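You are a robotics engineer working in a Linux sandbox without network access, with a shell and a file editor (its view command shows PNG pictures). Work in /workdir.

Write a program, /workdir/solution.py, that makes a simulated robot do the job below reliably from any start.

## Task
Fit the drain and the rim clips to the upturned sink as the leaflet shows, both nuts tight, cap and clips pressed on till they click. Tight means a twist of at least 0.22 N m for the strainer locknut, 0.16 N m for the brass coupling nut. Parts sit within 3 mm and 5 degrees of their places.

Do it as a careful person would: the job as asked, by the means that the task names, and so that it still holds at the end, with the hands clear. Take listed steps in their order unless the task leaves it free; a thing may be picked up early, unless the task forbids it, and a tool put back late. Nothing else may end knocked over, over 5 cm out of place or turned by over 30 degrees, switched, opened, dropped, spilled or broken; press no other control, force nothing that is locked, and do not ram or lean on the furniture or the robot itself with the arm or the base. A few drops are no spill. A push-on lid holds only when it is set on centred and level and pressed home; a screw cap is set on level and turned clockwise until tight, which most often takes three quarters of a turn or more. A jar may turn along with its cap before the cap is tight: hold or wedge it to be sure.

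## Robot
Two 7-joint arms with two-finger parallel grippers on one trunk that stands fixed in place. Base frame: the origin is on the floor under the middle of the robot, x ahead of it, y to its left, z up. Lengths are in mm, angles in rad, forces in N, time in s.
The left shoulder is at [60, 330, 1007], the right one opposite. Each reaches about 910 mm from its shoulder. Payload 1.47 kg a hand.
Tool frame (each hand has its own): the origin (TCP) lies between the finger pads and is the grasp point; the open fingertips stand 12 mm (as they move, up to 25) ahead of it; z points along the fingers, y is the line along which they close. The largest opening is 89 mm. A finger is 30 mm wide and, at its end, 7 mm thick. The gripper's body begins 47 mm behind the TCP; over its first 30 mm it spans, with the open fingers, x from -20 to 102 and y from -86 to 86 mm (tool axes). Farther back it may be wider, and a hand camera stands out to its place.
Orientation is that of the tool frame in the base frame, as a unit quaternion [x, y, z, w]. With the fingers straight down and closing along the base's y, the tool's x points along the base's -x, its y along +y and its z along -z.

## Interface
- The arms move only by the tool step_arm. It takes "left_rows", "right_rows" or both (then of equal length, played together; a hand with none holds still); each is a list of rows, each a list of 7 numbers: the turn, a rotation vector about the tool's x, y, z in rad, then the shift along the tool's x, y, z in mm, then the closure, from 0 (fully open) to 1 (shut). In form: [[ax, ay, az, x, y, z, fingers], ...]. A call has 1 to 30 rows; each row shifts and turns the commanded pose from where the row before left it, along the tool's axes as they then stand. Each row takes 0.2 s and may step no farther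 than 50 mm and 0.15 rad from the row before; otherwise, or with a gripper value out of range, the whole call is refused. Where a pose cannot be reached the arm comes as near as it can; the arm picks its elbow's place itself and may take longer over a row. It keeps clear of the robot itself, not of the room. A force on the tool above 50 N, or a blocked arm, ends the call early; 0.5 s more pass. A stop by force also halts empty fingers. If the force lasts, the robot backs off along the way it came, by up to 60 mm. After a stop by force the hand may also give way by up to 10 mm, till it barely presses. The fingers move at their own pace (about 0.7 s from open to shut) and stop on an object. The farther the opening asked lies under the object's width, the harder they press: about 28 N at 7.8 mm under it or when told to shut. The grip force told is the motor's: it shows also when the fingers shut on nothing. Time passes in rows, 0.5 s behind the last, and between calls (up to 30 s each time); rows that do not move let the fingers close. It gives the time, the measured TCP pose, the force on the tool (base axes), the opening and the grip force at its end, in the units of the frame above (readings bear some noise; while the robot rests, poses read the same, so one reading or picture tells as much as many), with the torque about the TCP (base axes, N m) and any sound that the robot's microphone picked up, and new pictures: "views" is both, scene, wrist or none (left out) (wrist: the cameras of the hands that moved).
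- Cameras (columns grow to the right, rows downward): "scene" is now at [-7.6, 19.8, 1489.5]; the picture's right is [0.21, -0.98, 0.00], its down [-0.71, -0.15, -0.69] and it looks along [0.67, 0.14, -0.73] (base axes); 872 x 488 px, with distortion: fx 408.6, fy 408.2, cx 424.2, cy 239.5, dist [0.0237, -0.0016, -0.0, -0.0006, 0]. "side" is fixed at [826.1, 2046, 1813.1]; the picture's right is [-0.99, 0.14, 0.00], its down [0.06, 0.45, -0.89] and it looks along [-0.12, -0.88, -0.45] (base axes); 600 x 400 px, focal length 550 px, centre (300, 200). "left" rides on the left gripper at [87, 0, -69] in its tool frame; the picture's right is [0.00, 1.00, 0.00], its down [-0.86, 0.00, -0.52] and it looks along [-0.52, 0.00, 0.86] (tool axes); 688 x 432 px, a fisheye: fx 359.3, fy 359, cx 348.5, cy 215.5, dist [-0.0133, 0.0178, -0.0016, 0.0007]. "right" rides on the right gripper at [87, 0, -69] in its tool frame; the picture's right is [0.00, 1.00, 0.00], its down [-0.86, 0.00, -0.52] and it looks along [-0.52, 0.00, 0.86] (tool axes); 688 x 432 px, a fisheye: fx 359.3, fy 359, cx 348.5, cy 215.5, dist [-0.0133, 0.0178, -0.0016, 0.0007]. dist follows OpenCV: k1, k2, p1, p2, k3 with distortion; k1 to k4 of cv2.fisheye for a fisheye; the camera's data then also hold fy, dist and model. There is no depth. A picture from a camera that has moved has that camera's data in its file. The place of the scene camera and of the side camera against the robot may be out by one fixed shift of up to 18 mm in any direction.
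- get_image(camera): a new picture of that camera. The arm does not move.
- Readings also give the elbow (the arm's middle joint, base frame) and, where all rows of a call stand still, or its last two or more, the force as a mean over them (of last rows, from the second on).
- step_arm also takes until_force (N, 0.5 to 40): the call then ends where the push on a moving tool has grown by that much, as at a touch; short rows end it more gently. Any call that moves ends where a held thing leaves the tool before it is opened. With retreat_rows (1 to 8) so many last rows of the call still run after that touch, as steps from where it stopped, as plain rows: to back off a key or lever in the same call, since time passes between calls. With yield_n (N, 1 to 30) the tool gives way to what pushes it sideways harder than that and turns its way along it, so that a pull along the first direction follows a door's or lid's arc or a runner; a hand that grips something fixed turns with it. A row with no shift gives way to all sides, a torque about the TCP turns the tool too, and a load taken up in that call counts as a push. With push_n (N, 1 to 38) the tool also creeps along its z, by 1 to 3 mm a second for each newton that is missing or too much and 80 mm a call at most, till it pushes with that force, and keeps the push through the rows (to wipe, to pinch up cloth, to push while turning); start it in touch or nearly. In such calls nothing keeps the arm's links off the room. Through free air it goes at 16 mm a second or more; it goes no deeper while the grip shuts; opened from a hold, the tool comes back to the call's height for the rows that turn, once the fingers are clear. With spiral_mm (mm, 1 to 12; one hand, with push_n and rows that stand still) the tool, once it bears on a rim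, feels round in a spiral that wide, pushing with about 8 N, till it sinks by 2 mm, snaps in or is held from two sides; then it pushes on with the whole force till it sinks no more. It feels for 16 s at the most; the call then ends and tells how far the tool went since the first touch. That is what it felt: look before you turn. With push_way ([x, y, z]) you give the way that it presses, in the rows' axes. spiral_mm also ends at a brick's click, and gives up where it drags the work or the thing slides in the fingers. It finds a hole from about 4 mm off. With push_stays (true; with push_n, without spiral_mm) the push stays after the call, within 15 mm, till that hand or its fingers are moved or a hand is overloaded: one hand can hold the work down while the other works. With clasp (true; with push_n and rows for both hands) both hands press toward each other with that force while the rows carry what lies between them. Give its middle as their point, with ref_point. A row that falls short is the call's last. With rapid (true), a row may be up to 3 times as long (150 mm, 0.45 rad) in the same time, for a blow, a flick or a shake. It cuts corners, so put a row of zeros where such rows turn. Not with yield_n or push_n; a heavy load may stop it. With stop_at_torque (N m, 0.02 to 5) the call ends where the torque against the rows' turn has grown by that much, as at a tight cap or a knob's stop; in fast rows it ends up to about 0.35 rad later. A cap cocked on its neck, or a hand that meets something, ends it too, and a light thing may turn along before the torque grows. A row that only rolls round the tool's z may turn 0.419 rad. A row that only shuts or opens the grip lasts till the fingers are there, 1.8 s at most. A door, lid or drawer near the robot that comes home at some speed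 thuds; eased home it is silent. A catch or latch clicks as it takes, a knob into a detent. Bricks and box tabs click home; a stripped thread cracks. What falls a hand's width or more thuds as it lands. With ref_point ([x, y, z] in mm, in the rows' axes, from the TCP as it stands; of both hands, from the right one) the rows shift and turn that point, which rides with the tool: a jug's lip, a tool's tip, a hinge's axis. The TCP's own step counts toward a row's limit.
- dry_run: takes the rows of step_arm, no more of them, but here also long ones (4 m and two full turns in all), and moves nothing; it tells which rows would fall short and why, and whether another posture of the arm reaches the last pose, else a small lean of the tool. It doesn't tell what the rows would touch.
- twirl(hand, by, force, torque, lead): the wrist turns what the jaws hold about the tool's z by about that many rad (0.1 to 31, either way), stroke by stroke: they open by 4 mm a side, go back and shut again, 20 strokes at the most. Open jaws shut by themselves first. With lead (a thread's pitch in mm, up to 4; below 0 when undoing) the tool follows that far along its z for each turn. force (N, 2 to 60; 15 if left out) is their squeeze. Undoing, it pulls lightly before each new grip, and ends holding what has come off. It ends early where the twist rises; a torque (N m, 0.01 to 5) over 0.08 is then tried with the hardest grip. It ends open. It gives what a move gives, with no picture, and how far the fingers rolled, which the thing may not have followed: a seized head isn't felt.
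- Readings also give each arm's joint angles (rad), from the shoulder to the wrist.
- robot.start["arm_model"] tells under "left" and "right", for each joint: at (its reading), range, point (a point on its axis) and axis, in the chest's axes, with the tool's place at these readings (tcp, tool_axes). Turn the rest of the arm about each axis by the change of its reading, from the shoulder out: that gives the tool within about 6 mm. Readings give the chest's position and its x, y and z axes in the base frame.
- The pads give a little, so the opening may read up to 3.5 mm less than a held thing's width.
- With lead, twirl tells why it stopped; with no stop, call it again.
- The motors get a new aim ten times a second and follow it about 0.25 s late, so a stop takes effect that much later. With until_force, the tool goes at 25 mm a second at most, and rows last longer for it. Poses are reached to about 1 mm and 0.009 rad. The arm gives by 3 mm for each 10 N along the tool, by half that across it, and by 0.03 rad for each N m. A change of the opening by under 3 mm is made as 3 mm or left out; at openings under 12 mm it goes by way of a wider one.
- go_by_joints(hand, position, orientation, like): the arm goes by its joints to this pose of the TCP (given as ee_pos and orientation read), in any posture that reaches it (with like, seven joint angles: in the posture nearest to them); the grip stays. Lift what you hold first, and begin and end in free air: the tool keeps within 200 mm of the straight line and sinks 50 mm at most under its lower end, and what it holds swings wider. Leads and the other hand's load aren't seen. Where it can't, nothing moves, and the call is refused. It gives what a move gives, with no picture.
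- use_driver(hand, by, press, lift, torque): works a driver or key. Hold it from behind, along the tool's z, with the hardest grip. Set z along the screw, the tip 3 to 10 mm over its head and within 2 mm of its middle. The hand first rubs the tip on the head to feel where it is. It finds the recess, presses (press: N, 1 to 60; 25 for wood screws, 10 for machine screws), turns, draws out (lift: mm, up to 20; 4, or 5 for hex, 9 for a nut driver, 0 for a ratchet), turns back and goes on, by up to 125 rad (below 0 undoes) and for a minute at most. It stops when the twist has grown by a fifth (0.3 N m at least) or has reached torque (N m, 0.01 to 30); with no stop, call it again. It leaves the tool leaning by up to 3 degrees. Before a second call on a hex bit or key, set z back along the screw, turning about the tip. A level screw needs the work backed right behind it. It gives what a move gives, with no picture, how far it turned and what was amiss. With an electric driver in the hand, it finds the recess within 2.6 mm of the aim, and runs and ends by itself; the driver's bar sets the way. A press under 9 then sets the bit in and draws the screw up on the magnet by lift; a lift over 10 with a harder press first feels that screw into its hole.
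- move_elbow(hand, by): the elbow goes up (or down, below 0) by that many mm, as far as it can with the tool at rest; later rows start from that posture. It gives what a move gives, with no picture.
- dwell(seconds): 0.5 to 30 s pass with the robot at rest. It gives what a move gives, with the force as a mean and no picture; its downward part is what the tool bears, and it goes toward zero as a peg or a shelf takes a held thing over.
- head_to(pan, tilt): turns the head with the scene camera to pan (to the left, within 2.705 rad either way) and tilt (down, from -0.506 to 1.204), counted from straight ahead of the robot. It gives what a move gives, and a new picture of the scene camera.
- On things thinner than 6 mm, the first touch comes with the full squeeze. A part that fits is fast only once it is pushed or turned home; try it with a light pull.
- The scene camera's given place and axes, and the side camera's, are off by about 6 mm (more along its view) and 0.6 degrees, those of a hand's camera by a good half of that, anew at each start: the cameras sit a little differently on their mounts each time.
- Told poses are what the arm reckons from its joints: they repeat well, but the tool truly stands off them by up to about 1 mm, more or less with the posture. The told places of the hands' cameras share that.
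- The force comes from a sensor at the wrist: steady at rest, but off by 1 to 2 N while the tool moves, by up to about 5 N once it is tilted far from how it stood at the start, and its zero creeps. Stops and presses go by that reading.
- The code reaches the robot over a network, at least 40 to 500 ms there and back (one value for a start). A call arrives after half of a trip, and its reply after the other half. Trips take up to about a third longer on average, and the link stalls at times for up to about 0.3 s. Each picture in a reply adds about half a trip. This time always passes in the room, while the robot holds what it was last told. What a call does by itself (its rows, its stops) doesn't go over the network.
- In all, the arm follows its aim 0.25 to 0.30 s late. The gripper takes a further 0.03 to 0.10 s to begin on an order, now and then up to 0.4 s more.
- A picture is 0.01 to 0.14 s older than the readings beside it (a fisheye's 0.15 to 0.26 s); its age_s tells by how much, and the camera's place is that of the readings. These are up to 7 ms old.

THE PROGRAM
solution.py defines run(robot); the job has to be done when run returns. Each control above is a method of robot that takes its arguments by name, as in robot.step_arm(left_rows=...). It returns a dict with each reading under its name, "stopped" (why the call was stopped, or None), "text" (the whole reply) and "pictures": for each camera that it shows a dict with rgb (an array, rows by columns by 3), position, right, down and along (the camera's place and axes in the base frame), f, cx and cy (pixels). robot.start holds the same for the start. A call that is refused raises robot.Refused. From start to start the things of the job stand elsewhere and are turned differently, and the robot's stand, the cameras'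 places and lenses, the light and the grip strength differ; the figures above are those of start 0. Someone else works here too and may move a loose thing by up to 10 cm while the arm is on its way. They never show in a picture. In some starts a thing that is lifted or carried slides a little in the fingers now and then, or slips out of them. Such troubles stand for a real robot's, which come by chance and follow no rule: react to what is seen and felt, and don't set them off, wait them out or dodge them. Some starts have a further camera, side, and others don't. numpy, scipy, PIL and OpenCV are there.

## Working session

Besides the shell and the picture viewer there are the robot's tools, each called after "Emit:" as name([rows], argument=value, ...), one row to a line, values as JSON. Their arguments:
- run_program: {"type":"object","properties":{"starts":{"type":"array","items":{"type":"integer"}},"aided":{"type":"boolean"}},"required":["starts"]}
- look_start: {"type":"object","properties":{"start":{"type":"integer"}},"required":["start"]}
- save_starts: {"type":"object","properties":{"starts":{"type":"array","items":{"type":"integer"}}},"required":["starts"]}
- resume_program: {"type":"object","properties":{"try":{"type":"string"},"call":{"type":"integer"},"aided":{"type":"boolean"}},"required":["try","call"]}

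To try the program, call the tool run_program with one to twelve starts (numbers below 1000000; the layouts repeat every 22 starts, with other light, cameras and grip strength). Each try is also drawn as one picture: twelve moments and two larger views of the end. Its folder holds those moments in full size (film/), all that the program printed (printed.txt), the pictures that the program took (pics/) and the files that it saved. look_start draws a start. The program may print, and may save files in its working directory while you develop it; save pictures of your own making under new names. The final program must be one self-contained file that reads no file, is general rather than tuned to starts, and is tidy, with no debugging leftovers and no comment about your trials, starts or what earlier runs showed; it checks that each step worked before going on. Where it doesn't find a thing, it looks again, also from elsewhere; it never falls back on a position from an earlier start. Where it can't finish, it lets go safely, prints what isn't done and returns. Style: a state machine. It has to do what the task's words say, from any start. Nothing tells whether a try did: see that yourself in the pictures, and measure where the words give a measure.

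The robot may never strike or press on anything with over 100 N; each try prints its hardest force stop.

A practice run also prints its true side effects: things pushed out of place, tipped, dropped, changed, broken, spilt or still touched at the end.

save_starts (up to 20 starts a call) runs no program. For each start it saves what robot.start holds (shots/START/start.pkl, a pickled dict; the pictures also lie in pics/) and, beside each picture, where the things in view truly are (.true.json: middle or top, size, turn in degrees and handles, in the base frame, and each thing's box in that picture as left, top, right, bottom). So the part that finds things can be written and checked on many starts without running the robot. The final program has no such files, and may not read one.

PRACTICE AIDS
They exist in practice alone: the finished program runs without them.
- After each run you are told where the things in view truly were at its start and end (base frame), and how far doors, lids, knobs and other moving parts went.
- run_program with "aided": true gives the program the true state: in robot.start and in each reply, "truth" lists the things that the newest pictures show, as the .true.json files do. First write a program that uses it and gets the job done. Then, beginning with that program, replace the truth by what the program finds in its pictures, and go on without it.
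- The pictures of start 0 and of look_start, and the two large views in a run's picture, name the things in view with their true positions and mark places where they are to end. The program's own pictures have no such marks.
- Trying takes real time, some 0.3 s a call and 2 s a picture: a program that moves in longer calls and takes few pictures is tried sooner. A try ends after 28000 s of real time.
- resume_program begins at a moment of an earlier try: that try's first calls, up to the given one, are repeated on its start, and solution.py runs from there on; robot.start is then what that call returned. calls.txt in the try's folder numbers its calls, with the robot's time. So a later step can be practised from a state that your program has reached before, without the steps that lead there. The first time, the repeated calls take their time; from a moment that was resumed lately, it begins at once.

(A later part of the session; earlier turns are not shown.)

```bash
cd /workdir; cat src/s4.py
```

```text
# ---------------------------------------------------------------- the arms

ELBOW = 3    # the joint that is at its end only where a pose is out of reach
AMPLE = 0.5    # a joint this far from its end is as good as free


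class Trouble(Exception):
    """A step did not go as planned."""


class Dropped(Trouble):
    """The held part has left the fingers."""


class Chain:
    """An arm's joints. Rows turn them as little as they can, so its postures can be foreseen."""

    def __init__(self, model, chest):
        self.links = list(zip(model["at"], np.array(model["point"]), unit(np.array(model["axis"]))))
        self.chest, self.tool = chest, pose(model["tcp"], np.transpose(model["tool_axes"]))
        self.low, self.high = np.transpose(model["range"])

    def forward(self, joints):
        """The tool's pose, and how it moves with each joint, in m and rad."""
        at, hinges = self.chest, []
        for angle, (zero, point, axis) in zip(joints, self.links):
            hinges.append((apply(at, point), at[:3, :3] @ axis))
            at = at @ turned(np.eye(4), (angle - zero) * axis, point)
        at, (points, axes) = at @ self.tool, np.swapaxes(hinges, 0, 1)
        return at, np.hstack([np.cross(axes, at[:3, 3] - points) / 1000, axes]).T

    def reach(self, joints, goal):
        """The posture nearest to a given one that reaches a pose, and how near a joint is then to its end."""
        for _ in range(30):
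            at, slopes = self.forward(joints)
            miss = np.append((goal - at)[:3, 3] / 1000, turn_of(goal @ inverse(at)))
            step = slopes.T @ np.linalg.solve(slopes @ slopes.T + 1e-4 * np.eye(6), miss)
            joints = joints + step / max(1, length(step) / 0.3)
            if length(miss) < 0.008:
                return joints, np.delete(np.minimum(joints - self.low, self.high - joints), ELBOW).min()
        return joints, -np.inf


class Arm:
    """One arm: where it was told to be (aim), where it is (at), and what it holds."""

    def __init__(self, robot, hand):
        self.robot, self.hand = robot, hand
        self.side = 1 if hand == "left" else -1
        chest = pose(robot.start["chest position"], np.transpose(robot.start["chest axes"]))
        self.chain = Chain(robot.start["arm_model"][hand], chest)
        self.shoulder = apply(chest, [60, 330 * self.side, 0])
        self.closure, self.mount, self.clicks, self.parked = 0.0, None, 0, False
        self.held = None    # the part in the fingers, with its pose in the tool frame
        self.width = 0.0    # and its width between the pads
        self.read(robot.start, restart=True)

    def read(self, reply, restart=False):
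        def reading(name):
            return np.array(reply[f"{self.hand}_{name}"], float)
        self.reply, self.stopped = reply, reply.get("stopped")
        self.at = pose(reading("ee_pos"), Rotation.from_quat(reading("orientation")).as_matrix())
        self.force, self.joints = reading("contact_force"), reading("joint angles")
        self.gap = float(reading("finger_gap"))
        self.clicks += any(sound in row for row in reply["text"].splitlines()
                           if row.startswith("heard") for sound in ("snap", "click"))
        if restart or self.stopped or "commanded pose is now" in reply["text"]:
            self.aim = self.at
        if self.held and self.gap < self.width - 5:
            self.held = None
            raise Dropped("it slipped out of the fingers")

    def follow(self, path, about=(0, 0, 0), **options):
        """Steps through tool poses, one a row. Tells whether it got to the end."""
        self.parked = False
        for first in range(0, len(path), 30):
            rows = []
            for goal in path[first:first + 30]:
                step = inverse(self.aim) @ goal
                rows.append([*turn_of(step).tolist(), *(apply(step, about) - about).tolist(), self.closure])
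                self.aim = goal
            if any(about):
                options["ref_point"] = [float(value) for value in about]
            self.read(self.robot.step_arm(**{self.hand + "_rows": rows}, **options))
            if self.stopped:
                return False
        return True

    def move(self, goal, pace=20, **options):
        """Goes straight to a pose, by pace mm a row."""
        way, spin = goal[:3, 3] - self.aim[:3, 3], turn_of(goal @ inverse(self.aim))
        count = int(max(length(way) / pace, length(spin) / 0.13)) + 1
        return self.follow([pose(self.aim[:3, 3] + way * share, turn(spin * share) @ self.aim[:3, :3])
                            for share in np.arange(1, count + 1) / count], **options)

    def shift(self, way, pace=20, **options):
        return self.move(shifted(self.aim, way), pace, **options)

    def was_overloaded(self):
        """Whether the last call was stopped by a force or a blocked arm."""
        return bool(self.stopped) and "left the tool" not in self.stopped

    def is_there(self):
        """Whether the tool comes to rest where it was sent. If not, rows go on from where it stands."""
        goal = self.aim
        if not is_near(goal, self.at, 3, 3):
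            self.wait(2)
        if not is_near(goal, self.at, 3.5, 3):
            self.aim = self.at
            return False
        return True

    def withdraw(self, goal):
        """Comes away from a touch or a push, to a pose in free air."""
        for _ in range(4):
            if self.move(self.within_reach(goal), 12) and self.is_there():
                return
        raise Trouble("the hand does not come free")

    def bring(self, point, place):
        """Corrects the aim until a point of the tool frame stands at a place."""
        for _ in range(2):
            miss = place - apply(self.at, point)
            if length(miss) > 8:
                raise Trouble("the arm fell short")
            if length(miss[:2]) < 0.35 and abs(miss[2]) < 0.8:
                break
            self.shift(miss)

    def wait(self, rows=1, **options):
        return self.follow([self.aim] * rows, **options)

    def open_to(self, gap):
        self.closure = float(np.clip(1 - gap / WIDEST, 0, 1))

    def let_go(self, gap):
        self.held = None
        self.open_to(gap)
        self.wait()

    def look(self):
        self.wait(views="wrist")
        picture = self.reply["pictures"][self.hand]
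        if self.mount is None:
            self.mount = find_mount(View(picture, self.at, self.gap, np.zeros(6)))
        return View(picture, self.at, self.gap, self.mount)

    def press(self, force, depth):
        """Pushes straight down, steering against the arm's sideways give, and eases off again.

        Ends at the force, at the depth, or at a click. Returns the way that the aim took.
        """
        start, idle, clicks, went = self.at, self.force, self.clicks, -Z
        for _ in range(20):
            push = self.force - idle
            if push[2] > force - 1.5 or start[2, 3] - self.at[2, 3] > depth or self.clicks > clicks:
                break
            steer = 0.8 * (start - self.at)[:2, 3] + 0.3 * push[:2]
            way = np.append(np.clip(steer, -3, 3), -np.clip(force - push[2], 2, 4.5))
            went = went + way
            level = turn(0.7 * turn_of(start @ inverse(self.at)))
            self.move(pose(self.aim[:3, 3] + way, level @ self.aim[:3, :3]))
            if self.was_overloaded():
                break
        self.move(shifted(start, min(self.at[2, 3] - start[2, 3], 0) * Z), 12)
        return went

    def push(self, force, way, **options):
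        """Lets the tool creep along a way until it pushes with a force, and eases off again."""
        idle, way = self.force, unit(way)
        self.wait(8, push_n=force, push_way=(way @ self.aim[:3, :3]).tolist(), **options)
        for _ in range(5):
            if (left := (idle - self.force) @ way) > 4:
                self.shift(-0.8 * left * way)
        self.aim = self.at

    def feel(self, goal, force=4):
        """Goes gently toward a pose, as far as the first touch. Returns what is left of the way."""
        self.move(goal, 5, until_force=force)
        return length((goal - self.at)[:3, 3]) if self.stopped else 0.0

    def shut(self, width):
        """Grips something of a known width."""
        self.open_to(width - 10)
        self.wait()
        if abs(self.gap - width) > 4.5:
            raise Trouble("the fingers did not get hold of it")

    def wrist(self, tool):
        return tool[:3, 3] - 247 * tool[:3, 2] - self.shoulder

    def slack(self, tool):
        """How much farther out the arm could reach."""
        wrist = self.wrist(tool)
        along = wrist @ tool[:3, 2]
        return 648.9 - np.hypot(np.sqrt(wrist @ wrist - along ** 2) - 76, along)

    def within_reach(self, tool, spare=3):
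        """A pose, drawn back toward the shoulder as far as the arm needs."""
        for _ in range(3):
            tool = shifted(tool, unit(self.wrist(tool) * [1, 1, 0]) * min(self.slack(tool) - spare, 0))
        return tool

    def bearing(self, place):
        return np.arctan2(*(place - self.shoulder)[1::-1])

    def twist(self, tool):
        """The tool's heading, counted from the one that leaves the wrist untwisted."""
        return wrap(tool_angles(tool)[0] - self.bearing(tool[:3, 3]))

    def course(self, start, goal, pace):
        """Stations from one tool pose to another, about pace mm apart, the wrist turning the way it can."""
        ends = np.array([[*at[:3, 3], self.bearing(at[:3, 3]) + self.twist(at), *tool_angles(at)[1:]]
                         for at in (start, goal)])
        return np.linspace(*ends, int(length((ends[1] - ends[0]) * [1, 1, 1, 200, 200, 200]) / pace) + 2)

    def leeway(self, joints, poses):
        """How near a joint comes to its end, from a posture on, as the tool goes through some poses."""
        least = AMPLE
        for start, goal in zip(poses, poses[1:]):
            for station in self.course(start, goal, 45)[1:]:
                joints, leeway = self.chain.reach(joints, self.within_reach(tool_at(station), 8))
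                least = min(least, leeway)
        return least

    def postures(self, poses, least=-np.inf):
        """Postures at the first of some poses that lead through the rest with a leeway, best first."""
        bearing, found = np.arctan2(*self.wrist(poses[0])[1::-1]), []
        _, tilt, _ = tool_angles(poses[0])
        for upper, lower in product((0, 0.5, -0.5, 1, -1), (0, 1.2, -1.2)):
            joints, leeway = self.chain.reach(np.array(
                [-self.side * bearing - 0.8 * upper, 0.5, upper, 1.8, lower, 0.7 - tilt,
                 self.side * self.twist(poses[0])]), poses[0])
            if leeway > least and (leeway := min(leeway, self.leeway(joints, poses))) > least:
                found.append((leeway - 0.05 * (abs(joints[2]) + abs(joints[4])), joints))
        return [joints for _, joints in sorted(found, key=lambda entry: -entry[0])]

    def swing_to(self, goal, postures):
        """Goes by the joints to a pose in free air, in the first posture that the robot accepts."""
        for joints in postures[:5]:
            try:
                self.read(self.robot.go_by_joints(
                    hand=self.hand, position=goal[:3, 3].tolist(), like=joints.tolist(),
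                    orientation=Rotation.from_matrix(goal[:3, :3]).as_quat().tolist()))
            except self.robot.Refused:
                continue
            if self.stopped:
                raise Trouble(self.stopped)
            self.aim, self.parked = goal, False
            return
        self.move(goal, 40)


def tool_at(station):
    """The pose for a station: a place, a heading, a tilt and a lean."""
    return pose(station[:3], tool_axes(*station[3:]))


def outlook(target, heading, tilt, distance):
    """The tool pose that shows a target just clear of the fingertips."""
    axes = tool_axes(heading, tilt)
    sight = axes @ [-np.sin(24 * DEG), 0, np.cos(24 * DEG)]
    return pose(target - distance * sight - axes @ CAMERA_PLACE, axes)


# ---------------------------------------------------------------- planning

class Relief:
    """Height maps of what the gripper has to keep off, all of which stands on the bench."""
    CORNER = np.array([-330, -800])
    CELLS = (700, 1600)

    def __init__(self, scene, without=None):
        self.back, self.spoilt = inverse(scene.board), scene.spoilt
        fixed, loose = np.full((2, *self.CELLS), BOARD_TOP - BOARD_THICK, np.float32)
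        for shape, at in [(BENCH, scene.board), (LEAFLET, scene.board)] + scene.assembly():
            for solid in shape.solids:
                self.draw(fixed, apply(at, solid.skin(9)))
        for part in scene.loose:
            if part is not without:
                self.draw(loose, apply(part.at, part.kind.skin))
        self.close = np.maximum(self.widened(fixed, 1), self.widened(loose, 3))
        if without:
            self.draw(loose, apply(without.at, without.kind.skin))
        self.wide = self.widened(np.maximum(fixed, loose), 10) + 4

    def cells(self, points):
        cells = np.round(apply(self.back, points)[:, :2] - self.CORNER).astype(np.int32)
        return np.clip(cells, 0, np.subtract(self.CELLS, 1)).astype(np.int32)

    def draw(self, heights, points):
        mask = np.zeros(self.CELLS, np.uint8)
        cv2.fillConvexPoly(mask, cv2.convexHull(self.cells(points)[:, ::-1].copy()), 1)
        np.maximum(heights, points[:, 2].max(), out=heights, where=mask > 0)

    @staticmethod
    def widened(heights, by):
        return cv2.dilate(heights, cv2.getStructuringElement(cv2.MORPH_ELLIPSE, (2 * by + 1,) * 2))

    def sunk(self, heights, points):
        return float((heights[tuple(self.cells(points).T)] - points[:, 2]).max())

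    def lift(self, tool, *gaps):
        """How far the gripper, at these openings, has to be raised to touch nothing."""
        return max(self.sunk(heights, apply(tool, points)) for gap in gaps
                   for heights, points in zip((self.close, self.wide), gripper_points(round(gap))))

    def route(self, arm, goal):
        """Tool poses that lead from the arm's aim, over everything, to a goal."""
        points = [*gripper_points(round(arm.gap)), *gripper_points(round(WIDEST * (1 - arm.closure)))]
        points = np.concatenate(points + ([apply(arm.held.at, arm.held.kind.skin)] if arm.held else []))
        pace = 26 if arm.held else 40
        ends = arm.course(arm.aim, goal, pace / 4)
        stations = ends.copy()
        for _ in range(2):
            safe = np.array([s[2] + self.sunk(self.wide, apply(tool_at(s), points)) + 6 for s in stations])
            safe = maximum_filter1d(safe, 5)
            safe = np.minimum(np.maximum.accumulate(safe), np.maximum.accumulate(safe[::-1])[::-1])
            stations[:, 2] = np.maximum(stations[:, 2], safe)
            stations[:, :3] = [arm.within_reach(tool_at(s))[:3, 3] for s in stations]
        stations = np.vstack([ends[0], stations, ends[-1]])
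        steps = np.diff(stations, axis=0)
        rows = np.maximum(np.linalg.norm(steps[:, :3] * [1, 1, 1.4], axis=1) / pace,
                          np.abs(steps[:, 3:]).sum(1) / 0.14)
        rows = np.append(0, np.cumsum(rows + 1e-6))
        marks = np.linspace(0, rows[-1], int(rows[-1]) + 2)[1:]
        return [tool_at(s) for s in np.transpose([np.interp(marks, rows, column) for column in stations.T])]


@dataclass
class Grip:
    """A way to hold a part: the tool's pose in the part's frame."""
    tool: np.ndarray
    width: float
    cost: float = 0.0
    spare: float = 0.0    # how much higher it may be taken where the ground is in the way


def grip(spin, tilt, back, height, width, aside=0.0, **options):
    place = turn(spin * DEG * Z) @ [-back, aside, height]
    return Grip(pose(place, tool_axes(spin * DEG, tilt * DEG)), width, **options)


def fitting_grips(kind):
    """The grips in which a part can be put in its place."""
    if kind is CLIP:
        return [grip(spin, 60, 23.1, 29, 28, spare=2) for spin in (90, 270)]
    ways = {
        GASKET: [dict(tilt=0, back=0, height=25.6, width=8.5, aside=s * 25.7, spare=1.5) for s in (1, -1)],
        FIBRE: [dict(tilt=0, back=0, height=tip_of(60) - 2.5, width=60, spare=3.2)],
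        LOCKNUT: [dict(tilt=0, back=0, height=tip_of(59) + 2, width=59, spare=5)],
        WASHER: [dict(tilt=6, back=2.6, height=tip_of(33) + 5.6, width=33, spare=2)],
        TAILPIECE: [dict(tilt=60, back=11.3, height=59.5, width=38, spare=6),
                    dict(tilt=45, back=9, height=66, width=38, spare=6, cost=2)],
        BRASS_NUT: [dict(tilt=60, back=11.3, height=25.5, width=54.5, spare=3)],
        CAP: [dict(tilt=60, back=10, height=26, width=44.6, spare=3),
              dict(tilt=45, back=3, height=28.6, width=44.6, spare=3, cost=2)]}
    return [grip(spin, **way) for way in ways[kind] for spin in range(0, 360, 15)]


def carrying_grips(kind):
    """All grips that will do to move a part or to turn it over. The soft gasket is taken by its wall alone."""
    spans = [(turn(90 * DEG * X), kind.middle, kind.height)]
    if kind is CLIP:
        spans += [(np.eye(3), 13 * Z, 14), (turn(90 * DEG * Z), 13 * Z, 28)]
    else:
        spans += [(turn(spin * DEG * Z), kind.middle, 2 * kind.radius) for spin in range(0, 180, 30)]
    grips, depth = [], min(kind.height, kind.radius) / 2
    for (axes, centre, width), flip, swing, aside in product(spans, (0, 180), range(0, 360, 15), (-9, 0, 9)):
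        axes = axes @ turn(swing * DEG * Y) @ turn(flip * DEG * Z)
        reach = max(tip_of(width) - max(depth, 6), 5)
        grips.append(Grip(pose(centre - axes @ [aside, 0, reach], axes), width, abs(aside) / 20, max(depth, 4)))
    return fitting_grips(kind) + ([] if kind is GASKET else grips)


def strain(arm, tool, rise=25):
    """How awkward a tool pose is for an arm: infinite if it, or one that much higher, is out of reach."""
    slack, twist = min(arm.slack(tool), arm.slack(shifted(tool, rise * Z))), abs(arm.twist(tool))
    if slack < 5 or twist > 165 * DEG:
        return np.inf
    return (twist / 1.5) ** 2 + (max(25 - slack, 0) / 12) ** 2


def approach_to(tool):
    """From where the fingers close in on a pose, with the place in the camera's sight."""
    return shifted(tool, 30 * Z - 30 * tool[:3, 2])


@dataclass
class Hold:
    """A grip on a part at some pose: as it was wished for, and as the room allows it."""
    wish: Grip
    grip: Grip
    opening: float
    rise: float
    cost: float


def hold(arm, relief, grip, at):
    """How a grip can be had on a part at a pose, or None."""
    tool, best = at @ grip.tool, None
    _, tilt, lean = tool_angles(tool)
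    if (abs(lean) > 35 * DEG or not -50 * DEG < tilt < 80 * DEG
            or any(is_near(tool, other, 8, 20) for other in relief.spoilt)):
        return None
    cost = grip.cost + strain(arm, tool) + 3 * abs(lean)
    for play in (16, 10) if np.isfinite(cost) else ():
        opening = min(grip.width + (play if grip.width > 10 else 0.75 * play), WIDEST)
        rise = max(relief.lift(tool, opening, grip.width) + 0.2, 0)
        taken = shifted(tool, rise * Z)
        way = (approach_to(taken) - taken)[:3, 3]
        if rise <= grip.spare and all(relief.lift(shifted(taken, share * way), opening) < 0
                                      for share in (0.2, 0.5, 1)):
            tight = max(relief.lift(shifted(taken, side * 3 * tool[:3, 1]), opening) for side in (1, -1)) > 2
            found = Hold(grip, Grip(inverse(at) @ taken, grip.width, spare=7), opening, rise,
                         cost + rise / 3 + (16 - play) / 6 + 1.5 * tight)
            best = found if best is None or found.cost < best.cost else best
    return best


def best_hold(arm, relief, grips, at):
    holds = [hold(arm, relief, grip, at) for grip in grips]
    return min(filter(None, holds), key=lambda found: found.cost, default=None)


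def best_seat(arm, relief, kind, tool, place):
    """How a part is best turned to go onto its place, with the tool at a pose in its frame, or None.

    A clip may lean along its tab where the arm is too short otherwise.
    """
    spins, leans = (range(0, 360, 5), [0]) if kind.is_round else ((0, 180), range(0, 19, 3))
    best, least = None, np.inf
    for spin, lean in product(spins, leans):
        seat = turned(place @ pose(axes=turn(spin * DEG * Z)), -lean * DEG * place[:3, 1], place[:3, 3])
        seat = shifted(seat, (place[2, 3] - apply(seat, kind.skin)[:, 2].min()) * Z)
        cost = strain(arm, seat @ tool, kind.entry - kind.home + 8) + 0.4 * lean
        if cost < least and (kind.is_round or relief.lift(shifted(seat @ tool, Z), 28, 40) < 1.5):
            best, least = seat, cost
    return best


def best_press(arm, relief, top, gap):
    """The tool pose that sets the lower edge of the fingertips on a point, or None."""
    tools = [pose(top, tool_axes(heading * DEG, tilt * DEG)) @ pose([PAD_HALF - 0.2, 0, -tip_of(gap)])
             for heading in range(-180, 180, 10) for tilt in (30, 40, 50, 60)]
    tools.sort(key=lambda tool: strain(arm, tool) + abs(tool_angles(tool)[1] - 40 * DEG))
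    return next((tool for tool in tools if np.isfinite(strain(arm, tool))
                 and relief.lift(shifted(tool, 3 * Z), gap) < 0), None)


def free_places(scene, relief, kind, near):
    """Clear, level places on the board, those near a place first."""
    places = apply(scene.board, [(x, y, 0) for x in range(-105, 60, 20) for y in range(-390, 391, 20)])
    rings = np.concatenate([circle(share * max(kind.reach, 30), 0, 6)[:, :3] for share in (0.3, 0.65, 1)])
    free = [p for p in places if relief.sunk(relief.wide, p + rings) < 4.5]
    free.sort(key=lambda place: length(place - near))
    return [p.middle for p in distinct([Part(kind, pose(p), -i) for i, p in enumerate(free)], 45)]


def plan_shift(scene, relief, part, carriers, fitter):
    """How to put a part where, and so, that the fitter can get a fitting grip on it, or else into the open.

    Returns the arm that does it, its hold and the part's new pose; or None.
    """
    kind, grips = part.kind, fitting_grips(part.kind)
    near, far = (free_places(scene, relief, kind, apply(scene.board, [-70, y * fitter.side, 0])) for y in (270, -190))
    places, options = [(0, place) for place in near[:10]] + [(4, place) for place in far[:3]], []
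    for (cost, place), axes in product(places, ways_to_lie(kind)):
        at = scene.settled(kind, place, axes)
        then = best_hold(fitter, relief, grips, at)
        cost += (then.cost if then else 10 + at[2, 3] - BOARD_TOP) + slant(at) * kind.is_round
        options.append((cost, at))
    options.sort(key=lambda option: option[0])
    for arm in carriers:
        holds = [hold(arm, relief, grip, part.at) for grip in carrying_grips(kind)]
        best, least = None, np.inf
        for first in sorted(filter(None, holds), key=lambda found: found.cost)[:40]:
            for cost, at in options:
                if first.cost + cost >= least:
                    break
                for spin in range(0, 360, 30 if kind.is_round else 180):
                    spun = at @ pose(axes=turn(spin * DEG * Z))
                    last = hold(arm, relief, first.grip, spun)
                    total = first.cost + cost + last.cost + 5 * max(last.rise - 1, 0) if last else np.inf
                    if total < least:
                        best, least = (arm, first, shifted(spun, last.rise * Z)), total
        if best:
            return best
    return None
```

```bash
cd /workdir; cat src/s1.py
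```

```text
"""Fits the drain and the rim clips to an upturned sink, in the leaflet's order.

Parts are found by fitting their outlines to the pictures of the hand cameras.
A state machine (class Job) fetches each one, sets it on, fastens and checks it.
Lengths are in mm, forces in N, angles in rad unless a name or a note says degrees.
"""
from dataclasses import dataclass, field
from functools import lru_cache
from itertools import product

import cv2
import numpy as np
from numpy.lib.stride_tricks import sliding_window_view
from scipy.ndimage import gaussian_filter1d, maximum_filter1d
from scipy.spatial.transform import Rotation

X, Y, Z = np.eye(3)
DEG = np.pi / 180


# ---------------------------------------------------------------- poses

def turn(vector):
    """The rotation matrix of a rotation vector."""
    return cv2.Rodrigues(np.asarray(vector, float))[0]


def turn_of(matrix):
    return Rotation.from_matrix(matrix[:3, :3]).as_rotvec()


def pose(place=(0, 0, 0), axes=None):
    result = np.eye(4)
    result[:3, 3] = place
    if axes is not None:
        result[:3, :3] = axes
    return result


def inverse(at):
    return pose(-at[:3, :3].T @ at[:3, 3], at[:3, :3].T)


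def apply(at, points):
    return np.asarray(points, float) @ at[:3, :3].T + at[:3, 3]


def shifted(at, by):
    return pose(at[:3, 3] + by, at[:3, :3])


def turned(at, vector, pivot):
    spin = turn(vector)
    return pose(pivot + spin @ (at[:3, 3] - pivot), spin @ at[:3, :3])


def length(vector):
    return float(np.linalg.norm(vector))


def unit(vectors):
    return vectors / (np.linalg.norm(vectors, axis=-1, keepdims=True) + 1e-9)


def wrap(angle):
    return (angle + np.pi) % (2 * np.pi) - np.pi


def is_near(at, other, distance=12, degrees=25):
    change = inverse(at) @ other
    return length(change[:3, 3]) < distance and length(turn_of(change)) < degrees * DEG


def slant(at):
    """The angle between a pose's z and the vertical."""
    return float(np.arccos(np.clip(at[2, 2], -1, 1)))


def tool_axes(heading, tilt, lean=0.0):
    """Fingers down and the camera toward heading; tilt raises the fingers that way."""
    return turn(heading * Z) @ turn(lean * X) @ turn(-tilt * Y) @ np.diag([1.0, -1.0, -1.0])


def tool_angles(at):
    """The heading, tilt and lean that tool_axes takes."""
    heading, lean = np.arctan2(at[0, 1], -at[1, 1]), np.arcsin(np.clip(-at[2, 1], -1, 1))
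    fingers = (turn(heading * Z) @ turn(lean * X)).T @ at[:3, 2]
    return np.array([heading, np.arctan2(fingers[0], -fingers[2]), lean])


# ---------------------------------------------------------------- solids

GRAZE = 0.15    # a line of sight that cuts a solid by less than this still passes


def spaced(low, high, step):
    return np.linspace(low, high, int(np.ceil((high - low) / step)) + 1)


def span(eye, rays, low, high):
    """Where rays enter and leave a slab, as shares of their length."""
    rays = np.where(np.abs(rays) < 1e-9, 1e-9, rays)
    first, second = (low + GRAZE - eye) / rays, (high - GRAZE - eye) / rays
    return np.minimum(first, second), np.maximum(first, second)


class Box:
    def __init__(self, low, high, rounded=0.0):
        self.low, self.high = np.minimum(low, high) * 1.0, np.maximum(low, high) * 1.0
        self.rounded = rounded

    def distance(self, points):
        out = np.maximum(self.low - points, points - self.high) + self.rounded
        return (np.linalg.norm(np.maximum(out, 0), axis=-1)
                + np.minimum(out.max(-1), 0) - self.rounded)

    def hides(self, eye, points):
        enter, leave = span(eye, points - eye, self.low, self.high)
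        return np.maximum(enter.max(-1), 0) < np.minimum(leave.min(-1), 1)

    def roof(self, points):
        inside = ((points[..., :2] >= self.low[:2]) & (points[..., :2] <= self.high[:2])).all(-1)
        return np.where(inside, self.high[2], -BOARD_THICK)

    def skin(self, step):
        axes = [spaced(low, high, step) for low, high in zip(self.low, self.high)]
        grid = np.stack(np.meshgrid(*axes), -1).reshape(-1, 3)
        return grid[((grid == self.low) | (grid == self.high)).any(1)]

    def edges(self, step):
        corners = [np.array(c) for c in product(*zip(self.low, self.high))]
        return [line(a, b, step) for a, b in product(corners, corners)
                if (a != b).sum() == 1 and (a <= b).all()]


class Tube:
    """A ring or, with no bore, a cylinder about z."""

    def __init__(self, bore, radius, foot, top):
        self.bore, self.radius, self.foot, self.top = bore, radius, foot, top

    def distance(self, points):
        r = np.hypot(points[..., 0], points[..., 1])
        across = np.maximum(r - self.radius, self.bore - r) if self.bore else r - self.radius
        along = np.maximum(self.foot - points[..., 2], points[..., 2] - self.top)
        return (np.hypot(np.maximum(across, 0), np.maximum(along, 0))
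                + np.minimum(np.maximum(across, along), 0))

    def hides(self, eye, points):
        rays = points - eye
        enter, leave = span(eye[2], rays[:, 2], self.foot, self.top)
        enter, leave, flat = np.maximum(enter, 0), np.minimum(leave, 1), rays[:, :2]
        nearest = np.clip(-(flat @ eye[:2]) / ((flat ** 2).sum(1) + 1e-9), enter, leave)
        r = np.linalg.norm(eye[:2] + np.stack([nearest, enter, leave])[..., None] * flat, axis=-1)
        return (enter < leave) & (r[0] < self.radius - GRAZE) & (r.max(0) > self.bore + GRAZE)

    def roof(self, points):
        return np.where(np.hypot(points[..., 0], points[..., 1]) <= self.radius, self.top, -BOARD_THICK)

    def skin(self, step):
        return np.concatenate([circle(self.radius, z, step)[:, :3]
                               for z in spaced(self.foot, self.top, step)])

    def flanks(self, eye, step):
        """The two lines along which the side is seen edge on."""
        half = np.arccos(min(1.0, self.radius / (length(eye[:2]) + 1e-9)))
        angles = np.arctan2(eye[1], eye[0]) + np.array([-half, half]) if half else []
        feet = [self.radius * np.array([np.cos(a), np.sin(a), 0]) for a in angles]
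        return [line(f + self.foot * Z, f + self.top * Z, step) for f in feet]


def line(start, end, step):
    """Outline points are rows of a place and a tangent."""
    start, way = np.asarray(start, float), np.subtract(end, start)
    count = max(1, round(length(way) / step))
    shares = (np.arange(count)[:, None] + 0.5) / count
    return np.hstack([start + shares * way, np.tile(unit(way), (count, 1))])


def circle(radius, z, step):
    count = 4 * max(2, round(np.pi * radius / step / 2))
    angle = np.arange(count) * 2 * np.pi / count
    cos, sin, zero = np.cos(angle), np.sin(angle), 0 * angle
    return np.stack([radius * cos, radius * sin, zero + z, -sin, cos, zero], 1)


class Shape:
    """Solids, the edges that show in a picture, and points of a known colour."""

    def __init__(self, solids, edges=(), flanked=(), colours=None):
        self.solids, self.edges, self.flanked = list(solids), list(edges), list(flanked)
        self.colours = colours or {}

    def distance(self, points):
        return np.min([solid.distance(points) for solid in self.solids], axis=0)

    def hides(self, eye, points):
        return np.any([solid.hides(eye, points) for solid in self.solids], axis=0)

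    def outline(self, eye):
        flanks = [side for tube in self.flanked for side in tube.flanks(eye, 2.5)]
        return np.concatenate(self.edges + flanks)


# ---------------------------------------------------------------- the gripper

WIDEST = 88.8
CAMERA_PLACE = np.array([86.6, 0.0, -69.4])
CAMERA_AXES = np.array([[0, 1, 0], [-0.8566, 0, -0.516], [-0.516, 0, 0.8566]]).T
PAD_HALF, PAD_THICK, PAD_LONG = 15.0, 7.7, 26.0


def tip_of(gap):
    """How far the fingertips stand ahead of the TCP at an opening."""
    return float(np.sqrt(55 ** 2 - (gap / 2 - 8.3) ** 2) - 29.8)


def finger_boxes(gap):
    tip, inner = tip_of(gap), gap / 2
    return [Box([-PAD_HALF, side * inner, tip - back], [PAD_HALF, side * (inner + thick), tip - front])
            for side in (1, -1) for thick, front, back in ((PAD_THICK, 0, 18), (14, 18, 40))]


def link_boxes(gap):
    return [Box([-16, side * min(gap / 2, 20), -47], [16, side * (gap / 2 + 33), tip_of(gap) - 40])
            for side in (1, -1)]


@lru_cache(maxsize=None)
def gripper_points(gap):
    """Points on the fingers and their links, and on the body and the wrist, in the tool frame."""
    half = gap / 2 + 41
    fingers = [box.skin(5) for box in finger_boxes(gap)] + [box.skin(10) for box in link_boxes(gap)]
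    body = [Box([-20, -half, -77], [40, half, -47]).skin(20), Box([40, -35, -95], [102, 35, -47]).skin(20),
            Tube(0, 52, -260, -77).skin(30)]
    return np.concatenate(fingers), np.concatenate(body)


def finger_outline(gap):
    """The edges of the fingertips that stand out against the room."""
    tip, half, edges = tip_of(gap) - 1.1, 14.77, []
    for side in (1, -1):
        inner, outer = side * (gap / 2 + 0.29), side * (gap / 2 + 7.91)
        for start, end, step in (([-half, inner, tip - 28], [-half, inner, tip - 4], 2),
                                 ([4 - half, inner, tip], [half - 4, inner, tip], 2),
                                 ([half, inner + 2 * side, tip], [half, outer - side, tip], 1),
                                 ([half, outer, tip - 2], [half, outer, tip - 10], 1.4)):
            edges.append(line(start, end, step) * [1, 1, 1, side, side, side])
    return np.concatenate(edges)


# ---------------------------------------------------------------- the kit

# Heights are counted from the board's top, places from the middle of the sink.
BOARD_TOP, BOARD_THICK, BOARD_HALF = 752.0, 12.0, (165.0, 430.0)
FLANGE_HALF, FLANGE_TOP, BASIN_TOP = 147.0, 3.0, 100.0
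THREAD_TOP, SEAT, DRAIN_TOP = 123.0, 142.0, 145.0
THREAD, NECK = 50.6, 46.0    # the drain's widths, below and above
MOUTH = [(15.9, SEAT + 0.6), (21, DRAIN_TOP), (23, DRAIN_TOP)]    # radius and height of its rims
TABS = [np.array([x, y, FLANGE_TOP]) for y in (-135.0, 135.0) for x in (60.0, -60.0)]


def tab_box(place):
    return Box(place - [16, 1.5, 0], place + [16, 1.5, 12])


def bench_shape():
    """The bench, the board, its rails for the rings and its brackets for the sink."""
    solids = [Box([-190, -800, -60], [500, 640, -BOARD_THICK]),
              Box([-BOARD_HALF[0], -BOARD_HALF[1], -60], [*BOARD_HALF, 0])]
    for (x, y, half), side in product(((-120, 215, 33), (-120, 307, 33), (-25, 215, 33),
                                       (-25, 307, 25)), (12, -12)):
        solids.append(Box([x - half, y + side - 3, -20], [x + half, y + side + 3, 8]))
    for corner in product((1, -1), (1, -1), (1,)):
        solids += [Box(np.multiply(corner, low), np.multiply(corner, [160, 160, 10]))
                   for low in ([150, 118, -20], [118, 150, -20])]
    return Shape(solids)


def sink_shape():
    half, top = FLANGE_HALF, FLANGE_TOP
    drain = [Tube(16, THREAD / 2, BASIN_TOP - 20, THREAD_TOP), Tube(15.9, NECK / 2, THREAD_TOP - 5, SEAT),
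             Tube(21, NECK / 2, SEAT - 5, DRAIN_TOP)]
    solids = [Box([-half, -half, -20], [half, half, top]),
              Box([-110, -110, -40], [110, 110, BASIN_TOP], 14)] + drain + [tab_box(t) for t in TABS]
    corners = [np.array([x, y, top]) for x, y in ((half, half), (-half, half),
                                                  (-half, -half), (half, -half))]
    rim = [line(a + 0.1 * (b - a), b + 0.1 * (a - b), 4)
           for a, b in zip(corners, corners[1:] + corners[:1])]
    mouth = [circle(radius, z, 2) for radius, z in MOUTH]
    return Shape(solids, rim + mouth, colours={"dim": circle(10, SEAT + 1, 3)[:, :3]})


BENCH, SINK = bench_shape(), sink_shape()
GRID = np.stack(np.meshgrid(np.arange(-200, 201), np.arange(-450, 451), indexing="ij"), -1)
ROOF = BOARD_TOP + np.max([solid.roof(GRID) for solid in BENCH.solids + SINK.solids], axis=0)
GROUND = np.dstack([cv2.erode(ROOF, np.ones((5, 5))), cv2.dilate(ROOF, np.ones((3, 3)))])
LEAFLET = Shape([Box([235, -260, -20], [400, 260, 260])])


def round_shape(tubes, circles, colours, flanked=None):
    """colours names, for each colour, circles that lie in faces of that colour."""
    patches = {name: np.concatenate([circle(r, z, 7)[:, :3] for r, z in rings])
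               for name, rings in colours.items()}
    return Shape(tubes, [circle(r, z, 2.5) for r, z in circles],
                 tubes if flanked is None else flanked, patches)


def ring_shape(bore, radius, height, colour):
    middle = (bore + radius) / 2
    faces = [(middle, 0), (middle, height), (bore, height / 2), (radius, height / 2)]
    return round_shape([Tube(bore, radius, 0, height)], product((bore, radius), (0, height)),
                       {colour: faces})


def clip_shape():
    body = Box([-13.9, -6.5, 0], [13.9, 6.5, 25.8])
    shank, head = Tube(0, 2.5, 25.8, 39), Tube(0, 3.7, 39, 42)
    faces = body.skin(5)
    faces = faces[((faces == body.low) | (faces == body.high)).sum(1) == 1]
    screw = np.concatenate([circle(2.5, z, 2)[:, :3] for z in (30, 34, head.top)])
    corners = [turn(60 * k * DEG * Z) @ (4.3 * X) for k in range(7)]
    hexagon = [line(a + z * Z, b + z * Z, 1.5)
               for a, b in zip(corners, corners[1:]) for z in (head.foot, head.top)]
    return Shape([body, shank, head], body.edges(2.5) + hexagon, [shank],
                 {"slate": faces, "steel": screw})


@dataclass(eq=False)
class Kind:
    """A kind of part: what it looks like, how it may lie, and where it belongs."""
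    name: str
    shape: Shape
    hand: str                # the hand on whose side it is laid out
    home: float              # the height of its foot once it is fitted
    entry: float             # the height of its foot where it meets what it goes onto
    deep: float              # the height of its foot below which it has surely gone on
    stand_off: float         # from how far back the camera sees past it to that place
    rests: tuple = (0,)      # how far it may be tipped over when it lies loose, in degrees
    is_round: bool = True
    skin: np.ndarray = field(init=False)

    def __post_init__(self):
        self.skin = np.concatenate([solid.skin(3.5) for solid in self.shape.solids])
        self.height = self.skin[:, 2].max()
        self.radius = np.hypot(self.skin[:, 0], self.skin[:, 1]).max()
        self.middle = Z * self.height / 2
        self.reach = max(self.radius, self.height / 2)

    def spun_like(self, at, other):
        """Of the poses that look the same as one, that which is nearest to another."""
        spins = [at @ pose(axes=turn(spin * DEG * Z)) for spin in range(0, 360, 2 if self.is_round else 180)]
        return max(spins, key=lambda spun: np.trace(spun[:3, :3].T @ other[:3, :3]))


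GASKET = Kind("rubber gasket", ring_shape(26, 30, 4, "black"), "left", 100, 145, 147, 60)
FIBRE = Kind("fibre ring", ring_shape(26, 30, 2, "red"), "left", 104, 145, 120, 60)
LOCKNUT = Kind("locknut", ring_shape(25.9, 29.5, 13.5, "steel"), "left", 106, 145, 120, 60)
WASHER = Kind("flanged washer", round_shape(
    [Tube(14.4, 20.6, 0, 3), Tube(14.4, 16.6, 0, 12)],
    [(14.4, 0), (20.6, 0), (20.6, 3), (14.4, 12), (16.6, 12)],
    {"steel": [(17.5, 0), (18.6, 3), (15.5, 12), (16.6, 7)]}), "left", 142, 145, 143.3, 55, (0, 180))
TAILPIECE = Kind("tailpiece", round_shape(
    [Tube(17, 18.9, 0, 75), Tube(17, 20.5, 0, 2)],
    [(17, 0), (20.5, 0), (17, 75), (18.9, 75)],
    {"steel": [(18, 75), (18.7, 0)], "dim": [(5, 72), (11, 72), (11, 3)]}),
    "right", 146, 154, 149, 95, (0, 90, 180))
BRASS_NUT = Kind("coupling nut", round_shape(
    [Tube(23.8, 27.3, 0, 17), Tube(19.3, 27.3, 15, 17)],
    [(23.8, 0), (27.3, 0), (19.3, 17), (27.3, 17)],
    {"brass": [(21.5, 17), (25, 17), (25.3, 0), (27.3, 8)]}), "right", 134, 221, 148, 65, (0, 90, 180))
CAP = Kind("cap", round_shape(
    [Tube(19.5, 22.3, 0, 17), Tube(0, 22.3, 13, 17)],
    [(19.5, 0), (22.3, 0), (22.3, 17)],
    {"orange": [(6, 17), (13, 17), (19, 17), (21, 0), (22.3, 8), (10, 13)]}),
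    "right", 208, 221, 213, 65, (0, 90, 180))
CLIP = Kind("rim clip", clip_shape(), "", FLANGE_TOP, 15, 10, 42, is_round=False)
DRAIN_PARTS = [GASKET, FIBRE, LOCKNUT, WASHER, TAILPIECE, BRASS_NUT, CAP]


def landmark(kind, place):
    """The edges, in the sink's frame, of what a part goes onto at a place."""
    if kind is CLIP:
        rim = np.array([0, np.sign(place[1]) * FLANGE_HALF, FLANGE_TOP])
        return Shape([], tab_box(place).edges(2) + [line(rim - 112 * X, rim + 112 * X, 4)])
    if kind is TAILPIECE:
        rims = [(14.4, kind.entry)]
    elif kind.entry > DRAIN_TOP:
        rims = [(17, kind.entry), (18.9, kind.entry)]
    else:
        rims = MOUTH
    return Shape([], [circle(radius, z, 1.5) for radius, z in rims])
```

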